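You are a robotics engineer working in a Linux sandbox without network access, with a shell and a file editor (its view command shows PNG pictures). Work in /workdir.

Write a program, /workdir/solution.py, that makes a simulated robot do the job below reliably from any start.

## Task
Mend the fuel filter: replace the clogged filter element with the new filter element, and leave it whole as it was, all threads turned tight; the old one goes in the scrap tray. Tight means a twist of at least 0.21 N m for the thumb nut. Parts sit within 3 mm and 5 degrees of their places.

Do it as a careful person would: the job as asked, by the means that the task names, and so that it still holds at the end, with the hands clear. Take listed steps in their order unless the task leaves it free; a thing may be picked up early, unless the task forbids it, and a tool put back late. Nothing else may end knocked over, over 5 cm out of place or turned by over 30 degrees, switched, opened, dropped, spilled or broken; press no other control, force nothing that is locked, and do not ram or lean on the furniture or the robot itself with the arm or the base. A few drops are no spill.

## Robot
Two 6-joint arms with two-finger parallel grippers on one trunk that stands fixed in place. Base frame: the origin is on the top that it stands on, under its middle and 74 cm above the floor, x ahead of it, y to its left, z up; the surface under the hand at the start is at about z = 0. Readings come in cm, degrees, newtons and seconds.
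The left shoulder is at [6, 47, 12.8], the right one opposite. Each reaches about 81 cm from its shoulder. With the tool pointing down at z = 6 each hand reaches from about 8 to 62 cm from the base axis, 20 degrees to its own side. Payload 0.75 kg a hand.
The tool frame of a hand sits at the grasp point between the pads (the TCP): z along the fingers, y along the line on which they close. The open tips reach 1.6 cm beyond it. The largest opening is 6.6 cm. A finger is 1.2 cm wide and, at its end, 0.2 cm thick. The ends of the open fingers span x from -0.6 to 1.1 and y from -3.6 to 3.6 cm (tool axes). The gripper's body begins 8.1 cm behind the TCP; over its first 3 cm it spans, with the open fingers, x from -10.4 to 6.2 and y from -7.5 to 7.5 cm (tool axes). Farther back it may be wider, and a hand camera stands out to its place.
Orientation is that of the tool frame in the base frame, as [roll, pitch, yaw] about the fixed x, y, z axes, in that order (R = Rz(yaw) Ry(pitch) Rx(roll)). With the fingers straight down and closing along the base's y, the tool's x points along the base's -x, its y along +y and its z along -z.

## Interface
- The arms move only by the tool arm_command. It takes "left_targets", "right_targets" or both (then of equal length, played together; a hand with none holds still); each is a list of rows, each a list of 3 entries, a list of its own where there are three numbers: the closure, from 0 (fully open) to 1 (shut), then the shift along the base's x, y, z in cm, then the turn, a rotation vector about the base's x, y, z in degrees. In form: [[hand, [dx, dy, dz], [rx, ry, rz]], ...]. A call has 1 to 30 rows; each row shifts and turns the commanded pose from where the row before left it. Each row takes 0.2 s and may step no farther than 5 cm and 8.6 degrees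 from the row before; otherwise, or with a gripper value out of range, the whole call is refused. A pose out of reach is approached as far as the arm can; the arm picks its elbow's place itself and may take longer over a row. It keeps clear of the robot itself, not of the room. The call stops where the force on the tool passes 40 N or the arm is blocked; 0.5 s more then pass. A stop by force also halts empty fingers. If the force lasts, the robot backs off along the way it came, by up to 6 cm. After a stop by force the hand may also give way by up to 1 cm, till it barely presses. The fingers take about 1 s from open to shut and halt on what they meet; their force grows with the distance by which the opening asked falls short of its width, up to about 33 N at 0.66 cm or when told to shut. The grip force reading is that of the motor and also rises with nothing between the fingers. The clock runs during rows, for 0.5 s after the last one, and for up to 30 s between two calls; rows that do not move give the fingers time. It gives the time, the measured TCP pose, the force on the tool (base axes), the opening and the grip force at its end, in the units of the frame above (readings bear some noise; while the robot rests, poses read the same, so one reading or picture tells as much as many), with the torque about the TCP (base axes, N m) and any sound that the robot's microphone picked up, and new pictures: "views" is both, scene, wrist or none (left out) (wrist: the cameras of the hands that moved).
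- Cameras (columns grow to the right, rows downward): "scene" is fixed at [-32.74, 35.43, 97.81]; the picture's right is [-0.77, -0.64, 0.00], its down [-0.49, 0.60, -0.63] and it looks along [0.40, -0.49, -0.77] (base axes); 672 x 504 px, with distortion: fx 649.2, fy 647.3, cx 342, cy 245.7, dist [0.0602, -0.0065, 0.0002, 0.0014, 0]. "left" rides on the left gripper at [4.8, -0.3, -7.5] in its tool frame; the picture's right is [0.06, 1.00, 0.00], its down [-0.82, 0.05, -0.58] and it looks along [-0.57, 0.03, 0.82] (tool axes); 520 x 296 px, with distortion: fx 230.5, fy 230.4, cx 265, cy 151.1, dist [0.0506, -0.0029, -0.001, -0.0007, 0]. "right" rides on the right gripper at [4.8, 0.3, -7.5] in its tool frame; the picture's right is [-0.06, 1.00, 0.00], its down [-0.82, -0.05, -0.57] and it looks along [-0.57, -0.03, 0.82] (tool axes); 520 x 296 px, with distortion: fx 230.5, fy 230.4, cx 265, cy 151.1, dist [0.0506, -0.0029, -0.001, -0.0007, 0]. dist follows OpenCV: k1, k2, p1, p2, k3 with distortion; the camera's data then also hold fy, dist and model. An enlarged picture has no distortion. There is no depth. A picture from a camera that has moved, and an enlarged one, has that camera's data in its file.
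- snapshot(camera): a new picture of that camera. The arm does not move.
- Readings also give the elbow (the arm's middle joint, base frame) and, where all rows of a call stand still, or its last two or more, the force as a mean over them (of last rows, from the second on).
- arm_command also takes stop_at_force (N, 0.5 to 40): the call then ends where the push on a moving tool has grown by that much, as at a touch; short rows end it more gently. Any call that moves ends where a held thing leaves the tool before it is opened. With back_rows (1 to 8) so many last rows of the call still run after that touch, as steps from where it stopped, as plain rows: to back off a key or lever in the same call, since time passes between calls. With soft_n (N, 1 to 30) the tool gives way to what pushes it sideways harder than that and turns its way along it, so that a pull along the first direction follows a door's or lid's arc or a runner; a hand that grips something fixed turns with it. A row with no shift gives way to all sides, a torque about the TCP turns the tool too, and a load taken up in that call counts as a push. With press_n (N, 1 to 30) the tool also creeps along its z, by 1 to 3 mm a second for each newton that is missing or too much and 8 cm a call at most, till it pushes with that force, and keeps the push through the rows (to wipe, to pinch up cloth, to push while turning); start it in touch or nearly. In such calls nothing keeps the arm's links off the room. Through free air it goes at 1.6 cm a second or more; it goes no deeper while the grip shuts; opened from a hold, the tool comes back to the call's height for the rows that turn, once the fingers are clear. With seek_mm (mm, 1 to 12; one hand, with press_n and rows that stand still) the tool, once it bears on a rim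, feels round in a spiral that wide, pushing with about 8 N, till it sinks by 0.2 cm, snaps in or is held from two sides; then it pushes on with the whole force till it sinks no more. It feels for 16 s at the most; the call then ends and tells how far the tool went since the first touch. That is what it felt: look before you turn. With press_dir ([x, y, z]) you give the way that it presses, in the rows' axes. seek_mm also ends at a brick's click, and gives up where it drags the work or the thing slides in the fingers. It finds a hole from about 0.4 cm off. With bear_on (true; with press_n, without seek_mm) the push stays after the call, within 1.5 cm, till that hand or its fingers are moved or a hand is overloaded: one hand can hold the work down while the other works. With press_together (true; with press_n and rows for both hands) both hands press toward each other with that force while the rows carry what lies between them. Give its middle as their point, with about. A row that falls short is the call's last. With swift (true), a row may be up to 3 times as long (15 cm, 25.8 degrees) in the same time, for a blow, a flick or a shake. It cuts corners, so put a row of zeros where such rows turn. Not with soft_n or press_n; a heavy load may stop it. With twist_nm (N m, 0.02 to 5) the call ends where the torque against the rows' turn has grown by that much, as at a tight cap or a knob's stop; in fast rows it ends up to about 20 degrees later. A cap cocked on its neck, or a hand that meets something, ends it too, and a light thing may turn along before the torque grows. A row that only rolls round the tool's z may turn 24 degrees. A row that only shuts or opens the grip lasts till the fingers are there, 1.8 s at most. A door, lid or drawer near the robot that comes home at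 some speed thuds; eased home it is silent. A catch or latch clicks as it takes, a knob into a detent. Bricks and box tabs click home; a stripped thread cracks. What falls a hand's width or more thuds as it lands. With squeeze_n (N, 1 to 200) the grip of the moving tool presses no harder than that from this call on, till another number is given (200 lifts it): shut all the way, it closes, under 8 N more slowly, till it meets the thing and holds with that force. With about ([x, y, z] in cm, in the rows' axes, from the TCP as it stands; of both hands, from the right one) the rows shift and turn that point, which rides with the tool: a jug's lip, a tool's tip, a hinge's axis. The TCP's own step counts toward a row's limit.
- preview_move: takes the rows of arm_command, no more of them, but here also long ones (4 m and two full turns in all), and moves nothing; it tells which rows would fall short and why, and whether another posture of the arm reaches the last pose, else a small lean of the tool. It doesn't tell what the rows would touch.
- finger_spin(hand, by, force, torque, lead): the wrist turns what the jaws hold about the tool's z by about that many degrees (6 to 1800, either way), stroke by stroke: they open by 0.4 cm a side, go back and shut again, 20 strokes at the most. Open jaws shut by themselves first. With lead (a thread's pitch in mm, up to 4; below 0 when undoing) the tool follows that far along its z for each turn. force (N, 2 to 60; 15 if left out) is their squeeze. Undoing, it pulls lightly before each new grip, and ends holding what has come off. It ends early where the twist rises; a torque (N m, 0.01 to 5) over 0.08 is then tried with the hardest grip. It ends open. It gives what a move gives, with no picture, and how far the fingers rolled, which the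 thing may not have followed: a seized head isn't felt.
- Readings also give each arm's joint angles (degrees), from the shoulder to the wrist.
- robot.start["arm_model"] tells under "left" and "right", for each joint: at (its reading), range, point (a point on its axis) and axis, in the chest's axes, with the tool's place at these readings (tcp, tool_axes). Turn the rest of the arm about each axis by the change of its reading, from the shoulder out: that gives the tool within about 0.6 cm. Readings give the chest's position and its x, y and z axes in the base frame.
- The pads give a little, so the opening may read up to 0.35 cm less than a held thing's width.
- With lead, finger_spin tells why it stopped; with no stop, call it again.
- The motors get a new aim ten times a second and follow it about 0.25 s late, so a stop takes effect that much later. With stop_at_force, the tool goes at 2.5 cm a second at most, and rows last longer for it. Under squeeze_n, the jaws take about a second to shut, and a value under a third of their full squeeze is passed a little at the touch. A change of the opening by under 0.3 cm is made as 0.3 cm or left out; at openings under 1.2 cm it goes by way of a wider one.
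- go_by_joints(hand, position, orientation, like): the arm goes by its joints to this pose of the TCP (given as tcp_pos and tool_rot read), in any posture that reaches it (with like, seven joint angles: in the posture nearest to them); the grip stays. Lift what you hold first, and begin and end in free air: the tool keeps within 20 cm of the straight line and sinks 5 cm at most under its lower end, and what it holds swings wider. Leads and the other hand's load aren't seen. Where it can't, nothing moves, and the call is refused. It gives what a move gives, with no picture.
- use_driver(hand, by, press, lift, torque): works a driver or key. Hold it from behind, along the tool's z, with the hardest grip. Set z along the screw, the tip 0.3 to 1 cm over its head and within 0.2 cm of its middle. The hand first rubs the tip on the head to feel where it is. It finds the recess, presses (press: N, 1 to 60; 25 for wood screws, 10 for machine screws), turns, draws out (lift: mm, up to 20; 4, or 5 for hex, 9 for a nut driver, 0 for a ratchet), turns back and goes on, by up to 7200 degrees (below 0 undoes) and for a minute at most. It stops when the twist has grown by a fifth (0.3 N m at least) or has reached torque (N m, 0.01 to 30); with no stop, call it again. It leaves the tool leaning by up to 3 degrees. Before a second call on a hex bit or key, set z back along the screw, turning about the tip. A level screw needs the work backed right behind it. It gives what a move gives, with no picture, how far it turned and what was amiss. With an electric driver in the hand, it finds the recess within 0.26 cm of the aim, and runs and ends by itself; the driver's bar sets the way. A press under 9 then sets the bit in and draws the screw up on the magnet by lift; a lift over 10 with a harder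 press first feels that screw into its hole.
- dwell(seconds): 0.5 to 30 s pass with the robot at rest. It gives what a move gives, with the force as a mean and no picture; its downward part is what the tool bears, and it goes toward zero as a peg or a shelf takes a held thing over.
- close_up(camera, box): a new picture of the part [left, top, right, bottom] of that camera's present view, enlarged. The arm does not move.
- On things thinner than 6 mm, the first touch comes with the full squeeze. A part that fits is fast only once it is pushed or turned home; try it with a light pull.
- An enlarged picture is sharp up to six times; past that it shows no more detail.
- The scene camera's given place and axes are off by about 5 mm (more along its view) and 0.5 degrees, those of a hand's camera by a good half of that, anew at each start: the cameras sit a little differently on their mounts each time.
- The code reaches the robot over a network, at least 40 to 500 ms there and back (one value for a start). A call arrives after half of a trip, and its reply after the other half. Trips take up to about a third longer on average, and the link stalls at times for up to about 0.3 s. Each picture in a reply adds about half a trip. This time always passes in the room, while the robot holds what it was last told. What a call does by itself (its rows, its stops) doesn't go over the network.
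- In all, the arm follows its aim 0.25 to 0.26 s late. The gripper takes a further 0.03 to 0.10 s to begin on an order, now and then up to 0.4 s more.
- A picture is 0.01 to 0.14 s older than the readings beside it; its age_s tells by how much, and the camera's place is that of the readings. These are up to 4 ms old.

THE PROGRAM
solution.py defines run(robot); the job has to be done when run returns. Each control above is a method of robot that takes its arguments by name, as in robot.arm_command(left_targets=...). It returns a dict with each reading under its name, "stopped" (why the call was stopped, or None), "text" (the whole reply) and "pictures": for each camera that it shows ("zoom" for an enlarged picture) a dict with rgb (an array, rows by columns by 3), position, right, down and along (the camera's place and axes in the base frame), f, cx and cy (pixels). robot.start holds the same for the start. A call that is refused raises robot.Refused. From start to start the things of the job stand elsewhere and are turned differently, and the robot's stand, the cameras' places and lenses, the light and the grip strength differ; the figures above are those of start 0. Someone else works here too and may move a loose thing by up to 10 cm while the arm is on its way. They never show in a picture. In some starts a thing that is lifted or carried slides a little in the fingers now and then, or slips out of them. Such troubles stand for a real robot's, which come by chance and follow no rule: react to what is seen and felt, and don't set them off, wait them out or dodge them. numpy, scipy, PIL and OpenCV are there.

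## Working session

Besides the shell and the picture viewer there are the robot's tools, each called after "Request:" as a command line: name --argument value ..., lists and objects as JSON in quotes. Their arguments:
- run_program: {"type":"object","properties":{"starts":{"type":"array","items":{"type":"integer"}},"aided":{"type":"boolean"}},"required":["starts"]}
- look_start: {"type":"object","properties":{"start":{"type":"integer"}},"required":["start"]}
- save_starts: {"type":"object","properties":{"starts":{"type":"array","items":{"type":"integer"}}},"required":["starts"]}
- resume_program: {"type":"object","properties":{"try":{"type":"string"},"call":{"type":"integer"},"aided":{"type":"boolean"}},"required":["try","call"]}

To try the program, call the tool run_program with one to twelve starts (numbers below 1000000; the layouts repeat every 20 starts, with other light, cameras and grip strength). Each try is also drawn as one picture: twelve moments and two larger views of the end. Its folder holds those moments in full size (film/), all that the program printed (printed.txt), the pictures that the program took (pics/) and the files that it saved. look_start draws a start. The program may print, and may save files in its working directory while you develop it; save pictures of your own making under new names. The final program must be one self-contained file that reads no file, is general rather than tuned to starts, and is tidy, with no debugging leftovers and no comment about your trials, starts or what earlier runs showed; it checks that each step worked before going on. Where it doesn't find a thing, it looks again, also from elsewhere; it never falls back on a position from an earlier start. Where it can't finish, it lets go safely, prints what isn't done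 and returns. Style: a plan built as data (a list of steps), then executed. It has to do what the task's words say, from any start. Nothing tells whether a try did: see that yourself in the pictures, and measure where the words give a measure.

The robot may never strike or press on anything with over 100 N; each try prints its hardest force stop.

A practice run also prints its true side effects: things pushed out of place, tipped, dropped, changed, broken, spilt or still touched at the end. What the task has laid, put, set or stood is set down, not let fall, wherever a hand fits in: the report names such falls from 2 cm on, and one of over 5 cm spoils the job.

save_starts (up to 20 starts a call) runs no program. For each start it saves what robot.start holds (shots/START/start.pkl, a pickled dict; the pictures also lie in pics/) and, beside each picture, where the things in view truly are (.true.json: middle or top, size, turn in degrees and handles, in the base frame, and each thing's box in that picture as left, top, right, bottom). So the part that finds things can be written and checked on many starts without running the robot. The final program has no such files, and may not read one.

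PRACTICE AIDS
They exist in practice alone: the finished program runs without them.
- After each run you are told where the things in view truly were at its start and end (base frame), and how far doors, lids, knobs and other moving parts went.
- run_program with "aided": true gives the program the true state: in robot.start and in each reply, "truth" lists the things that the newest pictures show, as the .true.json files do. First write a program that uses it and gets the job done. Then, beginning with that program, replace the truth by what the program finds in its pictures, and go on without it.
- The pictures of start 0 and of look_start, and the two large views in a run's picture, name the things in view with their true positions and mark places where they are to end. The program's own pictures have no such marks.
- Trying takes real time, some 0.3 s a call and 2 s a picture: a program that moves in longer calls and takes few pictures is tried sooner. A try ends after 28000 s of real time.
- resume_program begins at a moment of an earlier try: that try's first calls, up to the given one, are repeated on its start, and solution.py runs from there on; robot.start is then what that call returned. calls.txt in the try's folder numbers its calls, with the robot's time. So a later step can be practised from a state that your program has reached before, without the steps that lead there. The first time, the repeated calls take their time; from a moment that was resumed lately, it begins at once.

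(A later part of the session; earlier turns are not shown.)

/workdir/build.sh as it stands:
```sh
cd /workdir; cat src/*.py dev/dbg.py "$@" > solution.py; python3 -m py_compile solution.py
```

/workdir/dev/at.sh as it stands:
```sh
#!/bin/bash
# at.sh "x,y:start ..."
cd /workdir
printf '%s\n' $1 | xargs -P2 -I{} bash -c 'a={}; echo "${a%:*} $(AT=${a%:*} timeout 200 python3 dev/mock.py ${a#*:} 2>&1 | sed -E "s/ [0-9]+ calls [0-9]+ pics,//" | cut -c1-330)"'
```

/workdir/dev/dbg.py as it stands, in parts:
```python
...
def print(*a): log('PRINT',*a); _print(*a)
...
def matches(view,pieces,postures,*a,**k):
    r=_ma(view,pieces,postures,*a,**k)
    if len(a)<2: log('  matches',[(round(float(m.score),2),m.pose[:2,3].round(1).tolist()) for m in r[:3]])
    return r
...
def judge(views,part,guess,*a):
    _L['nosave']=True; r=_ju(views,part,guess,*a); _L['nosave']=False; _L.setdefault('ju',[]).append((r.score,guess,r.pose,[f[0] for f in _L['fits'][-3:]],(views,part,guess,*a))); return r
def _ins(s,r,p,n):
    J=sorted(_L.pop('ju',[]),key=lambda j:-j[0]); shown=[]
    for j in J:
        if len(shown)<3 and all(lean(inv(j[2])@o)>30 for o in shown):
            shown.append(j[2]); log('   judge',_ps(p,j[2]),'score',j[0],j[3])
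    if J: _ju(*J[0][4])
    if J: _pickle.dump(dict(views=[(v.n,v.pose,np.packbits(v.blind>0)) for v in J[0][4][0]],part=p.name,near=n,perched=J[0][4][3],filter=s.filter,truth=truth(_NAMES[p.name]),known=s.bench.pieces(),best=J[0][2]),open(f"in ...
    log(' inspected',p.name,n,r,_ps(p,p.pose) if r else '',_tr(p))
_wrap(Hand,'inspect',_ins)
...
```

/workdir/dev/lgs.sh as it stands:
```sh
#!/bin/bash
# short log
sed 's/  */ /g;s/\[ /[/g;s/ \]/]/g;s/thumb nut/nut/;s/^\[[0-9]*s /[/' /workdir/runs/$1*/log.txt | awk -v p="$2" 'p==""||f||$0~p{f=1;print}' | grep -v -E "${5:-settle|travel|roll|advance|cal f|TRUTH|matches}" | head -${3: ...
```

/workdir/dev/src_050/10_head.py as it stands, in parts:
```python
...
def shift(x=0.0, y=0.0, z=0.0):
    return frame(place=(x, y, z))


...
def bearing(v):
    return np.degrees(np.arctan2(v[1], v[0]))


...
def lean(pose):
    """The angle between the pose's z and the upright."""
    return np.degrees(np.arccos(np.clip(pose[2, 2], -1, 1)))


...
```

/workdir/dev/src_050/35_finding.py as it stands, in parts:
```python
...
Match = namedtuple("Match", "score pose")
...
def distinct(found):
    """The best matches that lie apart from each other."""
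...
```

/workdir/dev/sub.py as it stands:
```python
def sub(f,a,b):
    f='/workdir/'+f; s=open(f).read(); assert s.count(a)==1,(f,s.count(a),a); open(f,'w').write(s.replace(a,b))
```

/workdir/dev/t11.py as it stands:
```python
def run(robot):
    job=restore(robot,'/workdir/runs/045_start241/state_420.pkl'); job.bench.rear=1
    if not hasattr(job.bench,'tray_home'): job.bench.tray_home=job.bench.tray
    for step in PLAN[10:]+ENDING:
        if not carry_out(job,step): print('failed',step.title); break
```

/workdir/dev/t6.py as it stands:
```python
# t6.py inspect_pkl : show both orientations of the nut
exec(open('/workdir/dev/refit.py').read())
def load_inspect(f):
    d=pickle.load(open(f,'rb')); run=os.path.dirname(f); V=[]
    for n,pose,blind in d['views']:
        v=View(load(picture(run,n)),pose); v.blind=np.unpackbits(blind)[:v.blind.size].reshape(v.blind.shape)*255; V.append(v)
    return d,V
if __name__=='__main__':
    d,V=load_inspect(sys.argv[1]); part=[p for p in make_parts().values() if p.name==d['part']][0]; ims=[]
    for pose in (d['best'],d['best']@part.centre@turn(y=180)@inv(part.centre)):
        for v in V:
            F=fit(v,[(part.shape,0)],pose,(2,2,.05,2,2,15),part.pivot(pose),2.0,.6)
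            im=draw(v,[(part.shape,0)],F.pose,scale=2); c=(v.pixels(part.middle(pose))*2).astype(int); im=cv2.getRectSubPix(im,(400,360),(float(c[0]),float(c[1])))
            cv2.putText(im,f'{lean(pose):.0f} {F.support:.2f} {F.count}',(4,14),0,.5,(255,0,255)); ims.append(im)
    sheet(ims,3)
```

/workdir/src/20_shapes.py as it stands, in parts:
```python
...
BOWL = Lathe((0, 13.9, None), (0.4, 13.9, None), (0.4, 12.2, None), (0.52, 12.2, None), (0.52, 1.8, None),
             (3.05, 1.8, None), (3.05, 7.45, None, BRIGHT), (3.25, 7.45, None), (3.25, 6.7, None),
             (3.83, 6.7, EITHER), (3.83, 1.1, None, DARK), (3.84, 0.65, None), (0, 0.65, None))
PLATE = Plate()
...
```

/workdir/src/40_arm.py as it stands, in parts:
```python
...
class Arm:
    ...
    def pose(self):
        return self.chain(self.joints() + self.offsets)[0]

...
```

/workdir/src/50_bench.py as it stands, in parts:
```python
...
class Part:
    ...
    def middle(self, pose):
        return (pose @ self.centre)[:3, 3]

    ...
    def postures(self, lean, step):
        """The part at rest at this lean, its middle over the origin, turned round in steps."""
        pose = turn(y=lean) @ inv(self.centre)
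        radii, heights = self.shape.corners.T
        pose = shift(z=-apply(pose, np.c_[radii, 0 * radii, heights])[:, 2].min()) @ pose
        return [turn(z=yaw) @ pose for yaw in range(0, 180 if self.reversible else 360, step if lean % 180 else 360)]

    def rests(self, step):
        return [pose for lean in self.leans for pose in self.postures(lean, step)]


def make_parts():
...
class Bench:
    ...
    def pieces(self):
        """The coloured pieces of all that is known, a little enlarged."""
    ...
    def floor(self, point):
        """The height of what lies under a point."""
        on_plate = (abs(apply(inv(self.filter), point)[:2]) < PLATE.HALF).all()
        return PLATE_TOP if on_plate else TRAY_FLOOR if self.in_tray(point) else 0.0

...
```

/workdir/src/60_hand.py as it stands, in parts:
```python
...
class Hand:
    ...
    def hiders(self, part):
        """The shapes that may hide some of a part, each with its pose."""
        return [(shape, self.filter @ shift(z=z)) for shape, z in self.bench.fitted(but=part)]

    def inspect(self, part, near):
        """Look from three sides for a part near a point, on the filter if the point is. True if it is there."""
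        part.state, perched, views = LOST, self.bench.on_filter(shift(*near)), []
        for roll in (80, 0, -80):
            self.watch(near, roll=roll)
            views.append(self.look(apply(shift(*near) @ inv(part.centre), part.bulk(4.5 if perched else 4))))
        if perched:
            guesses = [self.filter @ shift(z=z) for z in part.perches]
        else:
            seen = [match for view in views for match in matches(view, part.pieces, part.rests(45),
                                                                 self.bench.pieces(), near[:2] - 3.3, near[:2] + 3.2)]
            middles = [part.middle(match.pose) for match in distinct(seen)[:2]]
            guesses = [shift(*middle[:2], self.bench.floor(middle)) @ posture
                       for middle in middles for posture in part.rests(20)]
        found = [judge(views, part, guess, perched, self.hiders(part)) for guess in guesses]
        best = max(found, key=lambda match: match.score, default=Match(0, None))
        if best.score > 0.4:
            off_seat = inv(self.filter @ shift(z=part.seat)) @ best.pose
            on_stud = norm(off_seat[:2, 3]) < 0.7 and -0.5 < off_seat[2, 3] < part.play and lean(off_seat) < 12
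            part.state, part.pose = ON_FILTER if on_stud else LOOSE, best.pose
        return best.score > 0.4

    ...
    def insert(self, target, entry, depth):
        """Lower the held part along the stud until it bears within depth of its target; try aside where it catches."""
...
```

```bash
cd /workdir; cat dev/t7.py; cat dev/lib.py | head -20; ls runs/055_start241/pics | grep png | tr '\n' ' '; grep -c . runs/055_start241/calls.txt; tail -3 runs/055_start241/calls.txt
```

```text
# re-judge saved inspections: best score for each distinct posture
exec(open('/workdir/dev/t6.py').read().split("if __name__")[0])
for f in sorted(glob.glob(sys.argv[1]+'/inspect_*.pkl')):
    d,V=load_inspect(f); part=[p for p in make_parts().values() if p.name==d['part']][0]
    if d['perched'] or (len(sys.argv)>2 and sys.argv[2] not in part.name): continue
    m=part.middle(d['best']); J=sorted((judge(V,part,shift(m[0],m[1],0)@p,False,[]) for p in part.rests(20)),key=lambda j:-j.score); shown=[]
    for j in J:
        if len(shown)<3 and all(lean(inv(j.pose)@o.pose)>30 for o in shown): shown.append(j)
    print(f[5:],part.name,'true',(d['truth'] or {}).get('tilt'),[(round(lean(j.pose)),round(float(j.score),2)) for j in shown])
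import glob,json,pickle,os,sys
exec(''.join(open(f).read() for f in sorted(glob.glob('/workdir/src/*.py'))))
np.set_printoptions(precision=2,suppress=True,linewidth=200)
def load(png):
    j=json.load(open(png[:-4]+'.json')); j['rgb']=cv2.imread(png)[...,::-1].copy(); return j
468_zoom.png 472_zoom.png 474_left.png 476_zoom.png 478_zoom.png 480_zoom.png 485_zoom.png 488_left.png 490_zoom.png 492_zoom.png 494_zoom.png 499_zoom.png 501_left.png 503_zoom.png 505_zoom.png 507_zoom.png 512_zoom.png 514_left.png 516_zoom.png 518_zoom.png 520_zoom.png 524_zoom.png 528_left.png 530_zoom.png 532_zoom.png 534_zoom.png 538_zoom.png 540_left.png 542_zoom.png 545_zoom.png 547_zoom.png 551_zoom.png 558_zoom.png 573_zoom.png 519
517 984.3 s arm_command
518 987.8 s arm_command
519 988.0 s close_up
```

```bash
cd /workdir; cat dev/t6.py | head -20; grep -n -E "snapshot|close_up" runs/055_start241/calls.txt | awk '$1+0>420' | head -8 ; grep -E "TRUTH|true" runs/0[345]*/log.txt | grep -E "inspected" | grep -o -E "runs/[0-9a-z_]*/|inspected [a-z ]* \[|tilt [0-9]*" | paste - - - 2>/dev/null | head -0; grep -h -E "inspected" runs/0[3-5]*/log.txt | grep -o -E "inspected [a-z ]*\[|tilt [0-9]+" | tr '\n' ' ' | sed 's/inspected/\n/g' | grep tilt | sed 's/\[//' | sort | uniq -c
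```

```text
# t6.py inspect_pkl : show both orientations of the nut
exec(open('/workdir/dev/refit.py').read())
def load_inspect(f):
    d=pickle.load(open(f,'rb')); run=os.path.dirname(f); V=[]
    for n,pose,blind in d['views']:
        v=View(load(picture(run,n)),pose); v.blind=np.unpackbits(blind)[:v.blind.size].reshape(v.blind.shape)*255; V.append(v)
    return d,V
if __name__=='__main__':
    d,V=load_inspect(sys.argv[1]); part=[p for p in make_parts().values() if p.name==d['part']][0]; ims=[]
    for pose in (d['best'],d['best']@part.centre@turn(y=180)@inv(part.centre)):
        for v in V:
            F=fit(v,[(part.shape,0)],pose,(2,2,.05,2,2,15),part.pivot(pose),2.0,.6)
            im=draw(v,[(part.shape,0)],F.pose,scale=2); c=(v.pixels(part.middle(pose))*2).astype(int); im=cv2.getRectSubPix(im,(400,360),(float(c[0]),float(c[1])))
            cv2.putText(im,f'{lean(pose):.0f} {F.support:.2f} {F.count}',(4,14),0,.5,(255,0,255)); ims.append(im)
    sheet(ims,3)
424:424 714.3 s close_up
426:426 718.4 s snapshot
428:428 723.0 s close_up
430:430 727.4 s close_up
432:432 731.8 s close_up
436:436 751.3 s close_up
439:439 762.2 s snapshot
441:441 766.8 s close_up
     56  clogged element  tilt 0 
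     27  cover  tilt 0 
      1  cover  tilt 138 
      3  cover  tilt 180 
     17  cover  tilt 90 
    130  new element  tilt 0 
      1  new element  tilt 180 
     13  new element  tilt 90 
     49  thumb nut  tilt 0 
     14  thumb nut  tilt 141 
      8  thumb nut  tilt 180 
     81  thumb nut  tilt 90 
```

```bash
cd /workdir; cat > dev/t13.py <<'E'
exec(open('/workdir/dev/t6.py').read().split("if __name__")[0])
import time
_p=picture
def picture(run,n):
    if '055' not in run: return _p(run,n)
    names=[l.split() for l in open(f'{run}/calls.txt')]; k=sum(1 for l in names[419:n] if l[-1] in('snapshot','close_up'))
    return sorted(f for f in glob.glob(f'{run}/pics/*.png') if not os.path.basename(f).startswith('000'))[k-1]
for f in sys.argv[1:]:
    d,V=load_inspect(f); part=[p for p in make_parts().values() if p.name==d['part']][0]
    if d['perched']: continue
    m=part.middle(d['best']); t=time.time(); out=[]
    for l in (0,25,45,65,90,115,135,155,180):
        j=max((judge(V,part,shift(m[0],m[1],0)@p,False,[]) for p in part.postures(l,30)),key=lambda j:j.score)
        out.append(f'{lean(j.pose):.0f}>{bearing(j.pose[:3,2]):.0f}:{j.score:.2f}')
    print(f[5:],part.name,m,'true',[(d['truth'] or {}).get(k) for k in('tilt','yaw')],*out,f'{time.time()-t:.0f}s',flush=True)
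E
python3 dev/t13.py runs/055_start241/inspect_4{32,45,57}.pkl runs/050_start3039/inspect_{464,510,559,617}.pkl 2>&1 | cut -c1-260
```

```text
055_start241/inspect_432.pkl thumb nut [2.08 6.15 1.61] true [141, 32.0] 0>41:0.41 26>-114:0.47 44>-104:0.50 66>52:0.43 91>78:0.46 114>-68:0.42 138>74:0.90 154>65:0.55 179>147:0.24 7s
055_start241/inspect_445.pkl thumb nut [2.08 6.06 1.61] true [141, 32.0] 0>-25:0.41 26>-115:0.46 44>-116:0.50 65>-99:0.44 90>-126:0.44 114>-68:0.47 139>75:0.95 153>76:0.54 179>126:0.18 6s
055_start241/inspect_457.pkl thumb nut [2.1  6.12 1.61] true [141, 32.0] 0>40:0.35 26>-115:0.46 45>-102:0.49 65>-109:0.49 90>78:0.43 114>-69:0.41 138>73:0.93 153>76:0.57 179>155:0.22 6s
050_start3039/inspect_464.pkl thumb nut [22.3   5.37  0.9 ] true [0, 173.0] 1>-23:0.78 25>26:0.47 45>96:0.43 65>-63:0.36 90>-150:0.35 115>179:0.34 136>-120:0.36 155>-147:0.39 180>-136:0.31 6s
050_start3039/inspect_510.pkl thumb nut [34.33 12.02  0.9 ] true [0, 130.0] 1>-128:0.71 25>36:0.51 45>114:0.45 64>87:0.36 90>-176:0.32 116>-179:0.32 135>9:0.35 156>-127:0.39 180>-122:0.31 6s
050_start3039/inspect_559.pkl thumb nut [22.36 24.01  0.9 ] true [0, 127.0] 1>-131:0.73 25>114:0.44 45>112:0.39 65>105:0.35 90>-150:0.33 115>-24:0.32 135>9:0.33 155>-143:0.39 180>-116:0.37 7s
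050_start3039/inspect_617.pkl thumb nut [ 3.27 -4.15  1.61] true [90, 164.0] 0>173:0.27 26>61:0.35 45>-83:0.38 65>-104:0.47 91>-107:0.87 114>-125:0.37 136>-108:0.42 155>-93:0.45 180>24:0.37 6s
```

```bash
cd /workdir; python3 - <<'E'
import sys; sys.path.insert(0,'dev')
from sub import sub
sub('src/60_hand.py','''        if perched:
            guesses = [self.filter @ shift(z=z) for z in part.perches]
        else:
            seen = [match for view in views for match in matches(view, part.pieces, part.rests(45),
                                                                 self.bench.pieces(), near[:2] - 3.3, near[:2] + 3.2)]
            middles = [part.middle(match.pose) for match in distinct(seen)[:2]]
            guesses = [shift(*middle[:2], self.bench.floor(middle)) @ posture
                       for middle in middles for posture in part.rests(20)]
        found = [judge(views, part, guess, perched, self.hiders(part)) for guess in guesses]
        best = max(found, key=lambda match: match.score, default=Match(0, None))
''','''
        def best_of(spots, postures):
            return max((judge(views, part, spot @ posture, perched, self.hiders(part))
                        for spot, posture in product(spots, postures)),
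                       key=lambda match: match.score, default=Match(0, None))

        if perched:
            best = best_of([self.filter], [shift(z=z) for z in part.perches])
        else:
            seen = [match for view in views for match in matches(view, part.pieces, part.rests(45),
                                                                 self.bench.pieces(), near[:2] - 3.3, near[:2] + 3.2)]
            middles = [part.middle(match.pose) for match in distinct(seen)[:2]]
            spots = [shift(*middle[:2], self.bench.floor(middle)) for middle in middles]
            best = best_of(spots, part.rests(20))
            if best.score < 0.6:  # it may lean on something
                propped = best_of(spots, [pose for slant in range(15, 180, 15) for pose in part.postures(slant, 30)])
                best = propped if propped.score > 0.7 else best
''')
E
./build.sh dev/t11.py; cat > dev/t14.py <<'E'
# slanted scores on saved inspections whose resting score is low
exec(open('/workdir/dev/t6.py').read().split("if __name__")[0])
for f in sys.argv[1:]:
  try:
    d,V=load_inspect(f); part=[p for p in make_parts().values() if p.name==d['part']][0]
    if d['perched']: continue
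    m=part.middle(d['best']); H=[(PLATE,d['filter']),(BOWL,d['filter'])]; z=d['best'][2,3]
    b=judge(V,part,d['best'],False,H)
    if b.score>0.62: continue
    j=max((judge(V,part,shift(m[0],m[1],0)@p,False,H) for l in range(15,180,15) for p in part.postures(l,30)),key=lambda j:j.score)
    T=d['truth'] or {}
    print(f[5:],part.name,m.round(0),f'{lean(b.pose):.0f}:{b.score:.2f} slant {lean(j.pose):.0f}:{j.score:.2f}','true',T.get('centre'),T.get('tilt'),flush=True)
  except Exception as e: pass
E
(timeout 560 python3 dev/t14.py runs/04[0-4]*/inspect_*.pkl > /tmp/a.txt 2>&1 & timeout 560 python3 dev/t14.py runs/04[5-9]*/inspect_*.pkl runs/05[034]*/inspect_*.pkl > /tmp/b.txt 2>&1; wait); cat /tmp/a.txt /tmp/b.txt | cut -c1-170
```

```text
042_start39/inspect_223.pkl thumb nut [-17.  12.   2.] 91:0.33 slant 91:0.33 true [14.7, -13.3, 0.9] 180
045_start241/inspect_420.pkl thumb nut [2. 6. 2.] 89:0.24 slant 138:0.90 true [2.4, 6.1, 1.7] 141
```

Request:
resume_program --try "045_start241" --call 420 --aided true

```text
start 241: the program ran to its end; ended at 1190 s after 268 calls; force stops 0; side effects: none; picture: runs/056_start241/film.png
truly, at the start (base frame, cm): new filter element middle [37.2, -13.5, 4.1], turned -56.0 degrees; filter cover middle [27.0, 5.0, 9.7], turned -90.0 degrees; thumb nut middle [27.0, 5.0, 13.5], turned -90.0 degrees; scrap top [30.0, 26.0, 0.4], turned -90.0 degrees; scrap tray middle [30.0, 26.0, 1.8], turned -90.0 degrees; valve pack middle [29.4, 41.0, 1.1], turned 180.0 degrees; leaflet middle [59.1, -1.4, 13.3], turned -94.0 degrees; ball bearing middle [3.4, 9.0, 0.7], turned -97.0 degrees
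truly, at the end (base frame, cm): filter cover middle [26.9, 5.0, 9.7], turned -92.0 degrees; thumb nut middle [27.0, 5.0, 13.5], turned 81.0 degrees; clogged filter element middle [29.7, 26.9, 4.5], turned -66.0 degrees; scrap top [30.0, 26.0, 0.4], turned -90.0 degrees; valve pack middle [29.4, 41.0, 1.1], turned 180.0 degrees; scrap tray middle [30.0, 26.0, 1.8], turned -90.0 degrees; duct tape middle [59.0, -50.0, 2.4], turned -30.0 degrees
start the thumb nut on its thread: the thumb nut is not where it was
start the thumb nut on its thread: the left arm was stopped
```

```bash
cd /workdir; dev/lgs.sh 056_start241 "start the" 60 200 "settle|roll|cal f|matches|travel"
```

```text
[#420] ===== start the nut on its thread
[#420] next move nut left grip tilt None w 1.75 to [40.5 6. 1.61] lean 90 to 45 STOP cpu 8.0
[#424] measure nut 2.5 False (0.3, [0.34, 0.75, 0.07, 0.05, -0.01, -1.1]) [1.94 6.17 1.61] lean 89 to 79 true [2.4, 6.1, 1.7] tilt 141 yaw 32.0
[#424] PRINT start the nut on its thread: the thumb nut is not where it was
[#432] judge [2. 6.07 1.72] lean 138 to 74 score 0.91 [0.89, 0.93, 0.92]
[#432] judge [2.05 6.27 1.28] lean 30 to -103 score 0.59 [0.59, 0.48, 0.61]
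[#432] judge [1.95 5.99 1.61] lean 75 to 42 score 0.54 [0.68, 0.42, 0.26]
[#432] inspected nut [2.1 6.6 1.61] True [2. 6.07 1.72] lean 138 to 74 true [2.4, 6.1, 1.7] tilt 141 yaw 32.0
[#432] next move nut left grip tilt 100 w 3.1 to [15. -6. 1.61] lean 90 to -45 STOP cpu 7.1
[#436] measure nut 2.5 True (0.92, [0.18, -0.14, 0.1, -1.67, 0.5, 0.26]) [2.18 5.93 1.81] lean 138 to 74 true [2.4, 6.1, 1.7] tilt 141 yaw 32.0
[#442] measure nut 0.8 True (0.95, [-0.01, 0.03, 0.0, -1.88, 0.54, 0.15]) [2.17 5.96 1.82] lean 138 to 75 true [2.4, 6.1, 1.7] tilt 141 yaw 32.0
[#452] advance -> None n 10 end [-0.03 -0.1 0.06] Fz [0, 1, 2, 1, 1, 1, 1, 0, 0, 1] Fxy [0.1 1.4]
[#453] measure nut 0.6 True (0.93, [0.02, 0.02, 0.0, -1.89, 0.54, 0.18]) [2.18 5.98 1.82] lean 138 to 75 true [2.4, 6.1, 1.7] tilt 141 yaw 32.0
[#459] closed nut 3.04 30.0
[#460] TEXT ["left hand out of reach, approached as far as the arm can: row 2 (row 2: the arm would meet the robot's body; short by 0.3 cm and 0.0 degrees)"]
[#461] PRINT start the nut on its thread: the left arm was stopped
[#461] next move nut left grip tilt 100 w 3.1 to [15. -6. 1.61] lean 90 to -45 STOP cpu 6.8
[#467] hold nut [0.98, 0.98, 0.98] d [0.05 0. 0.64 -0.01 3.53 -0.06] [15.14 -6.06 4.17] lean 94 to -45 true [15.4, -6.0, 4.2] tilt 93 yaw -124.0
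[#479] advance -> -0.05 n 7 end [0.17 -0.13 -0.05] Fz [0, 0, 0, 0, 0, 0, 8] Fxy [-0.6 1.9]
[#481] released nut 1 [15.17 -6.15 1.57] lean 89 to -45
[#484] TRUTH moved nut [15.4 -6. 4.2] -> [15.4 -6. 1.5] tilt 90
[#488] judge [15.02 -6.09 1.61] lean 90 to -45 score 0.88 [0.72, 0.92, 0.89]
[#488] judge [15.34 -6.42 0.9] lean 0 to -75 score 0.4 [0.32, 0.36, 0.51]
[#488] judge [15.17 -6.18 1.61] lean 90 to 133 score 0.38 [0.43, 0.34, 0.35]
[#488] inspected nut [15.17 -6.15 1.61] True [15.02 -6.09 1.61] lean 90 to -45 true [15.4, -6.0, 1.5] tilt 90 yaw -135.0
[#488] next move nut right grip tilt 50 w 3.1 to [13.5 21. 0.9] lean 0 to 0 STOP cpu 6.5
[#495] measure nut 2.5 True (0.96, [0.54, 0.38, 0.06, 0.21, 0.22, -1.48]) [15.56 -5.71 1.67] lean 90 to -46 true [15.4, -6.0, 1.5] tilt 90 yaw -135.0
[#500] measure nut 0.8 True (0.95, [0.02, -0.02, 0.0, 0.18, 0.18, 0.4]) [15.58 -5.73 1.67] lean 90 to -46 true [15.4, -6.0, 1.5] tilt 90 yaw -135.0
[#509] advance -> None n 9 end [-0.03 0.01 0.08] Fz [1, 1, 2, 0, 1, 1, 2, 1, 2] Fxy [0.6 0.2]
[#510] measure nut 0.6 True (0.84, [0.04, -0.01, 0.02, -0.01, -0.01, 0.0]) [15.62 -5.74 1.68] lean 90 to -46 true [15.4, -6.0, 1.5] tilt 90 yaw -135.0
[#516] closed nut 3.04 29.8
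[#521] hold nut [0.99, 0.99, 0.43] d [0.1 0.01 -0.02 -0.01 0.25 0.01] [13.39 20.75 3.74] lean 2 to 121 true [13.3, 20.6, 3.7] tilt 2 yaw -66.0
[#535] advance -> 0.04 n 9 end [-0.03 0.3 0.04] Fz [-1, 1, 0, 0, 0, 0, 4, 3, 10] Fxy [-1.3 -5.2]
[#537] released nut 1 [13.41 21.34 0.95] lean 1 to -66
[#542] TRUTH moved nut [13.3 20.6 3.7] -> [13.3 21.1 0.9] tilt 0
[#546] judge [13.3 21.44 0.9] lean 0 to 43 score 0.79 [0.75, 0.81, 0.79]
[#546] judge [13.29 21.42 0.9] lean 179 to 133 score 0.47 [0.5, 0.5, 0.52]
[#546] judge [13.34 21.36 1.61] lean 91 to -62 score 0.41 [0.26, 0.37, 0.47]
[#546] inspected nut [13.41 21.34 0.9] True [13.3 21.44 0.9] lean 0 to 43 true [13.3, 21.1, 0.9] tilt 0 yaw -66.0
[#546] next move nut left grip tilt 0 w 3.1 to [26.97 5.21 14.8] lean 0 to 0 goal cpu 0.4
[#553] measure nut 2.5 True (0.75, [-0.35, -0.53, -0.12, 0.53, 0.1, -0.04]) [12.95 20.91 0.78] lean 0 to 43 true [13.3, 21.1, 0.9] tilt 0 yaw -66.0
[#556] measure nut 0.8 True (0.87, [0.01, 0.01, 0.07, 1.28, 0.12, -0.08]) [12.97 20.92 0.85] lean 0 to 43 true [13.3, 21.1, 0.9] tilt 0 yaw -66.0
[#563] advance -> None n 7 end [-0.03 -0.04 -0.05] Fz [1, 1, 1, 1, 2, 1, 1] Fxy [0.4 -0.9]
[#564] measure nut 0.6 True (0.9, [0.05, -0.1, -0.1, -0.16, -0.54, 0.04]) [13.02 20.82 0.75] lean 0 to 43 true [13.3, 21.1, 0.9] tilt 0 yaw -66.0
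[#566] closed nut 3.08 29.3
[#571] hold nut [0.83, 0.85, 0.98] d [0.1 -0.01 -0.43 -0.16 2.72 0.01] [27.18 4.9 16.98] lean 4 to 94 true [27.5, 5.0, 16.8] tilt 1 yaw 89.0
[#580] advance -> 0.08 n 3 end [0. 0.02 0.08] Fz [0, 0, 8] Fxy [0.1 0.4]
[#583] comes off False 15.11
[#583] ===== turn the nut tight
[#587] closed nut 3.08 30.0
[#593] closed nut 3.11 29.8
[#602] closed nut 3.04 30.0
[#608] closed nut 3.08 30.0
[#613] closed nut 3.08 30.0
[#618] closed nut 3.04 30.1
[#660] closed nut 3.08 29.4
[#681] TRUTH moved nut [27.5 5. 16.8] -> [27. 5. 13.5] tilt 0
[#681] seated nut True [(0.84, [-0.05, -0.06, -0.01, 0.03, -0.34, 0.04]), (0.9, [0.09, -0.01, 0.03, 1.04, 0.36, 0.01])] true [27.0, 5.0, 13.5] tilt 0 yaw 81.0
[#681] ===== see that the scrap tray is in its place
[#685] tray [29.4 25.5 0.] 90.0 [[30.0, 26.0, 0.4], -90.0]
```

```bash
cd /workdir; rm -rf dev/src_056; cp -r src dev/src_056; grep -h -B1 "comes off" runs/054_start*/log.txt | sed 's/  */ /g' | cut -c1-170 | head -40; dev/at.sh "13,5:19 27,5:1 12,-10:0"; ./build.sh
```

```text
[171s #88] roll -260 j6 -144 [11.58 -9.8 15.38] lean [-0.03 0.26] F [0.9 4.3 0.7] Mz -0.05 w 3.02
[174s #90] comes off False 15.54
--
[186s #97] roll -260 j6 -145 [11.59 -9.82 15.53] lean [ 0.03 -0.24] F [-0.3 -2.6 0.6] Mz -0.1 w 3.09
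[188s #99] comes off False 15.79
--
[200s #105] roll -260 j6 -145 [11.69 -9.72 15.62] lean [-0.02 0.58] F [ 0. 4.3 -0.6] Mz -0.09 w 3.11
[202s #107] comes off False 15.8
--
[214s #113] roll -260 j6 -144 [11.64 -9.77 15.71] lean [0.5 0.3] F [0.9 3.2 0.4] Mz -0.02 w 3.02
[216s #114] comes off True 16.6
--
[1114s #720] roll 290 j6 140 [11.63 -9.85 15.34] lean [-0.59 -1.58] F [ 3.3 -0.7 3.1] Mz 0.02 w 3.02
[1116s #722] comes off False 15.38
--
[204s #98] roll -260 j6 146 [26.72 4.97 15.4 ] lean [ 0.26 -0.08] F [ 1.5 -1.4 0.7] Mz -0.06 w 3.03
[206s #100] comes off False 15.41
--
[221s #110] roll -260 j6 146 [26.73 4.9 15.52] lean [0.02 0.1 ] F [ 1.8 0.3 -0.3] Mz -0.04 w 3.11
[223s #112] comes off False 15.53
--
[235s #119] roll -260 j6 146 [26.71 4.92 15.56] lean [ 0.1 -0.04] F [ 1.9 -2.8 -0.6] Mz -0.06 w 3.07
[238s #121] comes off False 15.72
--
[250s #127] roll -260 j6 145 [26.69 4.83 15.63] lean [-0.12 -0.09] F [ 2.9 -0.3 5.4] Mz -0.04 w 3.09
[251s #128] comes off True 16.59
--
[1288s #807] roll 290 j6 -146 [26.69 4.9 15.4 ] lean [0.57 0.62] F [-3.4 2.5 12.6] Mz 0.08 w 3.02
[1291s #809] comes off False 15.41
27,5 1 769s leaflet 9.0 pole 0.0 cpu 9 call calr (15,16) l0 (14,2) l0 (30,28) r20 l0 l0
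13,5 19 780s leaflet 9.0 pole 0.0 cpu 10 call calr (26,15) l0 (0,18) r10 (10,-18) l0 l0 l0
12,-10 0 716s leaflet 9.0 pole 0.0 cpu 9 calr (0,-21) r0 (26,-20) r20 (15,10) r0 r0 r0
```

Request:
run_program --starts '[3019,3039,241,225,39,3020,3021,3022,3023,3024,3025,3026]' --aided true

```text
start 3019: the program ran to its end; ended at 891 s after 500 calls; force stops 0; side effects: none; picture: runs/057_start3019/film.png
truly, at the start (base frame, cm): new filter element middle [11.2, 18.9, 4.1], turned -102.0 degrees; filter cover middle [13.0, 5.0, 9.7], turned 90.0 degrees; thumb nut middle [13.0, 5.0, 13.5], turned 90.0 degrees; ball bearing middle [36.6, 1.0, 0.7], turned 83.0 degrees; valve pack middle [10.6, -31.0, 1.1], turned 0.0 degrees
truly, at the end (base frame, cm): new filter element middle [13.0, 5.0, 5.9], turned -103.0 degrees; filter cover middle [13.0, 5.1, 9.7], turned 81.0 degrees; thumb nut middle [13.0, 5.0, 13.5], turned -127.0 degrees; clogged filter element middle [9.7, -14.3, 4.5], turned 93.0 degrees; valve pack middle [10.6, -31.0, 1.1], turned 0.0 degrees
Done: the filter is whole and tight with the new element, and the old one is in the scrap tray.

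start 3039: the program ran to its end; ended at 800 s after 507 calls; force stops 0; side effects: none; picture: runs/057_start3039/film.png
truly, at the start (base frame, cm): new filter element middle [11.2, 18.9, 4.1], turned -102.0 degrees; filter cover middle [13.0, 5.0, 9.7], turned 90.0 degrees; thumb nut middle [13.0, 5.0, 13.5], turned 90.0 degrees; scrap top [10.0, -16.0, 0.4], turned 90.0 degrees; ball bearing middle [36.6, 1.0, 0.7], turned 83.0 degrees; scrap tray middle [10.0, -16.0, 1.8], turned 90.0 degrees; valve pack middle [10.6, -31.0, 1.1], turned 0.0 degrees
truly, at the end (base frame, cm): new filter element middle [13.0, 5.0, 5.9], turned -103.0 degrees; filter cover middle [12.9, 5.0, 9.7], turned 84.0 degrees; thumb nut middle [13.0, 5.0, 13.5], turned -122.0 degrees; clogged filter element middle [9.7, -17.5, 4.5], turned 92.0 degrees; scrap top [10.0, -16.0, 0.4], turned 90.0 degrees; valve pack middle [10.6, -31.0, 1.1], turned 0.0 degrees
Done: the filter is whole and tight with the new element, and the old one is in the scrap tray.

start 241: the program ran to its end; ended at 1160 s after 670 calls; force stops 0; side effects: none; picture: runs/057_start241/film.png
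truly, at the start (base frame, cm): new filter element middle [37.2, -13.5, 4.1], turned -56.0 degrees; filter cover middle [27.0, 5.0, 9.7], turned -90.0 degrees; thumb nut middle [27.0, 5.0, 13.5], turned -90.0 degrees; scrap top [30.0, 26.0, 0.4], turned -90.0 degrees; scrap tray middle [30.0, 26.0, 1.8], turned -90.0 degrees; valve pack middle [29.4, 41.0, 1.1], turned 180.0 degrees; leaflet middle [59.1, -1.4, 13.3], turned -94.0 degrees; ball bearing middle [3.4, 9.0, 0.7], turned -97.0 degrees
truly, at the end (base frame, cm): filter cover middle [27.0, 5.0, 9.7], turned -101.0 degrees; thumb nut middle [27.0, 5.0, 13.5], turned 88.0 degrees; clogged filter element middle [29.8, 27.1, 4.5], turned -61.0 degrees; scrap top [30.0, 26.0, 0.4], turned -90.0 degrees; valve pack middle [29.4, 41.0, 1.1], turned 180.0 degrees; scrap tray middle [30.0, 26.0, 1.8], turned -90.0 degrees; duct tape middle [59.0, -50.0, 2.4], turned -30.0 degrees
set the thumb nut aside: the thumb nut slipped out of the fingers
put the cover on: the cover slipped out of the fingers
start the thumb nut on its thread: the thumb nut slipped out of the fingers
Done: the filter is whole and tight with the new element, and the old one is in the scrap tray.

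start 225: the program ran to its end; ended at 698 s after 466 calls; force stops 0; side effects: none; picture: runs/057_start225/film.png
truly, at the start (base frame, cm): new filter element middle [7.7, -24.8, 4.1], turned -128.0 degrees; filter cover middle [17.0, -15.0, 9.7], turned -90.0 degrees; thumb nut middle [17.0, -15.0, 13.5], turned -90.0 degrees; scrap top [20.0, 6.0, 0.4], turned -90.0 degrees; leaflet middle [42.8, -26.3, 13.3], turned -101.0 degrees; duct tape middle [49.0, -70.0, 2.4], turned -30.0 degrees; valve pack middle [19.4, 21.0, 1.1], turned 180.0 degrees
truly, at the end (base frame, cm): filter cover middle [17.0, -14.9, 9.7], turned -84.0 degrees; thumb nut middle [17.0, -15.0, 13.5], turned 65.0 degrees; clogged filter element middle [19.8, 4.6, 4.5], turned -87.0 degrees; scrap top [20.0, 6.0, 0.4], turned -90.0 degrees; leaflet middle [42.8, -26.3, 13.3], turned -101.0 degrees; valve pack middle [19.4, 21.0, 1.1], turned 180.0 degrees; duct tape middle [49.0, -70.0, 2.4], turned -30.0 degrees
Done: the filter is whole and tight with the new element, and the old one is in the scrap tray.

start 39: the program ran to its end; ended at 884 s after 565 calls; force stops 0; side effects: none; picture: runs/057_start39/film.png
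truly, at the start (base frame, cm): new filter element middle [11.2, 18.9, 4.1], turned -102.0 degrees; filter cover middle [13.0, 5.0, 9.7], turned 90.0 degrees; thumb nut middle [13.0, 5.0, 13.5], turned 90.0 degrees; scrap top [10.0, -16.0, 0.4], turned 90.0 degrees; ball bearing middle [36.6, 1.0, 0.7], turned 83.0 degrees; scrap tray middle [10.0, -16.0, 1.8], turned 90.0 degrees
truly, at the end (base frame, cm): new filter element middle [13.0, 5.0, 5.9], turned -102.0 degrees; filter cover middle [13.0, 5.0, 9.7], turned 82.0 degrees; thumb nut middle [13.0, 5.0, 13.5], turned -130.0 degrees; clogged filter element middle [9.8, -17.0, 4.5], turned 97.0 degrees; scrap top [10.0, -16.0, 0.4], turned 90.0 degrees; valve pack middle [10.6, -31.0, 1.1], turned 0.0 degrees
put the cover on: the cover slipped out of the fingers
Done: the filter is whole and tight with the new element, and the old one is in the scrap tray.

start 3020: the program ran to its end; ended at 789 s after 481 calls; force stops 0; side effects: none; picture: runs/057_start3020/film.png
truly, at the start (base frame, cm): new filter element middle [12.9, -23.5, 4.1], turned -125.0 degrees; filter cover middle [12.0, -10.0, 9.7], turned -90.0 degrees; thumb nut middle [12.0, -10.0, 13.5], turned -90.0 degrees; scrap top [15.0, 11.0, 0.4], turned -90.0 degrees; valve pack middle [14.4, 26.0, 1.1], turned 180.0 degrees; duct tape middle [44.0, -65.0, 2.4], turned -30.0 degrees
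truly, at the end (base frame, cm): filter cover middle [11.9, -10.0, 9.7], turned -84.0 degrees; thumb nut middle [12.0, -10.0, 13.5], turned 57.0 degrees; clogged filter element middle [15.1, 9.4, 4.5], turned -120.0 degrees; scrap top [15.0, 11.0, 0.4], turned -90.0 degrees; duct tape middle [44.0, -65.0, 2.4], turned -30.0 degrees; valve pack middle [14.4, 26.0, 1.1], turned 180.0 degrees
Done: the filter is whole and tight with the new element, and the old one is in the scrap tray.

start 3021: the program ran to its end; ended at 1142 s after 566 calls; force stops 0; side effects: none; picture: runs/057_start3021/film.png
truly, at the start (base frame, cm): new filter element middle [37.2, -13.5, 4.1], turned -56.0 degrees; filter cover middle [27.0, 5.0, 9.7], turned -90.0 degrees; thumb nut middle [27.0, 5.0, 13.5], turned -90.0 degrees; scrap top [30.0, 26.0, 0.4], turned -90.0 degrees; scrap tray middle [30.0, 26.0, 1.8], turned -90.0 degrees; valve pack middle [29.4, 41.0, 1.1], turned 180.0 degrees; leaflet middle [59.1, -1.5, 13.3], turned -94.0 degrees; ball bearing middle [3.4, 9.0, 0.7], turned -97.0 degrees
truly, at the end (base frame, cm): filter cover middle [26.9, 5.0, 9.7], turned -98.0 degrees; thumb nut middle [27.0, 5.0, 13.5], turned -48.0 degrees; clogged filter element middle [29.7, 27.2, 4.5], turned -66.0 degrees; valve pack middle [29.4, 41.0, 1.1], turned 180.0 degrees; scrap tray middle [30.1, 25.9, 1.8], turned -90.0 degrees; duct tape middle [59.0, -50.0, 2.4], turned -30.0 degrees
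set the thumb nut aside: the thumb nut slipped out of the fingers
put the new element in: the new element slipped out of the fingers
Done: the filter is whole and tight with the new element, and the old one is in the scrap tray.

start 3022: the program ran to its end; ended at 873 s after 507 calls; force stops 0; side effects: none; picture: runs/057_start3022/film.png
truly, at the start (base frame, cm): new filter element middle [30.6, -14.7, 4.1], turned -28.0 degrees; filter cover middle [27.0, 5.0, 9.7], turned -90.0 degrees; thumb nut middle [27.0, 5.0, 13.5], turned -90.0 degrees; scrap top [30.0, 26.0, 0.4], turned -90.0 degrees; scrap tray middle [30.0, 26.0, 1.8], turned -90.0 degrees; leaflet middle [54.0, 9.1, 13.3], turned -86.0 degrees; valve pack middle [29.4, 41.0, 1.1], turned 180.0 degrees; ball bearing middle [3.4, 9.0, 0.7], turned -97.0 degrees
truly, at the end (base frame, cm): filter cover middle [27.0, 5.1, 9.7], turned -98.0 degrees; thumb nut middle [27.0, 5.0, 13.5], turned 58.0 degrees; clogged filter element middle [30.0, 27.3, 4.5], turned -65.0 degrees; scrap top [30.0, 26.0, 0.4], turned -90.0 degrees; valve pack middle [29.4, 41.0, 1.1], turned 180.0 degrees; scrap tray middle [30.0, 26.0, 1.8], turned -90.0 degrees; duct tape middle [59.0, -50.0, 2.4], turned -30.0 degrees
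Done: the filter is whole and tight with the new element, and the old one is in the scrap tray.

start 3023: the program ran to its end; ended at 844 s after 484 calls; force stops 0; side effects: none; picture: runs/057_start3023/film.png
truly, at the start (base frame, cm): new filter element middle [12.7, -10.9, 4.1], turned 139.0 degrees; filter cover middle [27.0, -15.0, 9.7], turned -90.0 degrees; thumb nut middle [27.0, -15.0, 13.5], turned -90.0 degrees; scrap top [30.0, 6.0, 0.4], turned -90.0 degrees; leaflet middle [45.0, -26.3, 13.3], turned -92.0 degrees; valve pack middle [29.4, 21.0, 1.1], turned 180.0 degrees
truly, at the end (base frame, cm): filter cover middle [27.1, -15.0, 9.7], turned -84.0 degrees; thumb nut middle [27.0, -15.0, 13.5], turned 64.0 degrees; clogged filter element middle [30.1, 7.9, 4.5], turned -80.0 degrees; scrap top [30.0, 6.0, 0.4], turned -90.0 degrees; leaflet middle [45.0, -26.3, 13.3], turned -92.0 degrees; valve pack middle [29.4, 21.0, 1.1], turned 180.0 degrees
start the thumb nut on its thread: the thumb nut is not where it was
Done: the filter is whole and tight with the new element, and the old one is in the scrap tray.

start 3024: the program ran to its end; ended at 738 s after 520 calls; force stops 0; side effects: none; picture: runs/057_start3024/film.png
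truly, at the start (base frame, cm): new filter element middle [19.2, -10.4, 4.1], turned -13.0 degrees; filter cover middle [27.0, 5.0, 9.7], turned -90.0 degrees; thumb nut middle [27.0, 5.0, 13.5], turned -90.0 degrees; scrap top [30.0, 26.0, 0.4], turned -90.0 degrees; scrap tray middle [30.0, 26.0, 1.8], turned -90.0 degrees; valve pack middle [29.4, 41.0, 1.1], turned 180.0 degrees; leaflet middle [50.0, -3.0, 13.3], turned -92.0 degrees; ball bearing middle [3.4, 9.0, 0.7], turned -97.0 degrees; duct tape middle [59.0, -50.0, 2.4], turned -30.0 degrees
truly, at the end (base frame, cm): filter cover middle [27.0, 5.0, 9.7], turned -97.0 degrees; thumb nut middle [27.0, 5.0, 13.5], turned 59.0 degrees; clogged filter element middle [29.9, 27.2, 4.5], turned -66.0 degrees; scrap top [30.0, 26.0, 0.4], turned -90.0 degrees; valve pack middle [29.4, 41.0, 1.1], turned 180.0 degrees; scrap tray middle [30.0, 26.0, 1.8], turned -90.0 degrees; duct tape middle [59.0, -50.0, 2.4], turned -30.0 degrees
Done: the filter is whole and tight with the new element, and the old one is in the scrap tray.

start 3025: the program ran to its end; ended at 764 s after 474 calls; force stops 0; side effects: none; picture: runs/057_start3025/film.png
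truly, at the start (base frame, cm): new filter element middle [7.7, -24.8, 4.1], turned -128.0 degrees; filter cover middle [17.0, -15.0, 9.7], turned -90.0 degrees; thumb nut middle [17.0, -15.0, 13.5], turned -90.0 degrees; scrap top [20.0, 6.0, 0.4], turned -90.0 degrees; leaflet middle [42.8, -26.3, 13.3], turned -101.0 degrees; duct tape middle [49.0, -70.0, 2.4], turned -30.0 degrees; valve pack middle [19.4, 21.0, 1.1], turned 180.0 degrees
truly, at the end (base frame, cm): filter cover middle [17.0, -15.1, 9.7], turned -90.0 degrees; thumb nut middle [17.0, -15.0, 13.5], turned 63.0 degrees; clogged filter element middle [20.0, 4.8, 4.5], turned -88.0 degrees; scrap top [20.0, 6.0, 0.4], turned -90.0 degrees; leaflet middle [42.8, -26.3, 13.3], turned -101.0 degrees; valve pack middle [19.4, 21.0, 1.1], turned 180.0 degrees; duct tape middle [49.0, -70.0, 2.4], turned -30.0 degrees
Done: the filter is whole and tight with the new element, and the old one is in the scrap tray.

start 3026: the program ran to its end; ended at 878 s after 514 calls; force stops 0; side effects: none; picture: runs/057_start3026/film.png
truly, at the start (base frame, cm): new filter element middle [26.2, -13.5, 4.1], turned 47.0 degrees; filter cover middle [27.0, 5.0, 9.7], turned -90.0 degrees; thumb nut middle [27.0, 5.0, 13.5], turned -90.0 degrees; scrap top [30.0, 26.0, 0.4], turned -90.0 degrees; scrap tray middle [30.0, 26.0, 1.8], turned -90.0 degrees; valve pack middle [29.4, 41.0, 1.1], turned 180.0 degrees; leaflet middle [54.5, 0.1, 13.3], turned -82.0 degrees; ball bearing middle [3.4, 9.0, 0.7], turned -97.0 degrees; duct tape middle [59.0, -50.0, 2.4], turned -30.0 degrees
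truly, at the end (base frame, cm): filter cover middle [27.0, 5.0, 9.7], turned -97.0 degrees; thumb nut middle [27.0, 5.0, 13.5], turned 55.0 degrees; clogged filter element middle [30.3, 27.6, 4.5], turned -80.0 degrees; scrap top [30.0, 26.0, 0.4], turned -90.0 degrees; valve pack middle [29.4, 41.0, 1.1], turned 180.0 degrees; scrap tray middle [30.0, 26.0, 1.8], turned -90.0 degrees; duct tape middle [59.0, -50.0, 2.4], turned -30.0 degrees
Done: the filter is whole and tight with the new element, and the old one is in the scrap tray.
```

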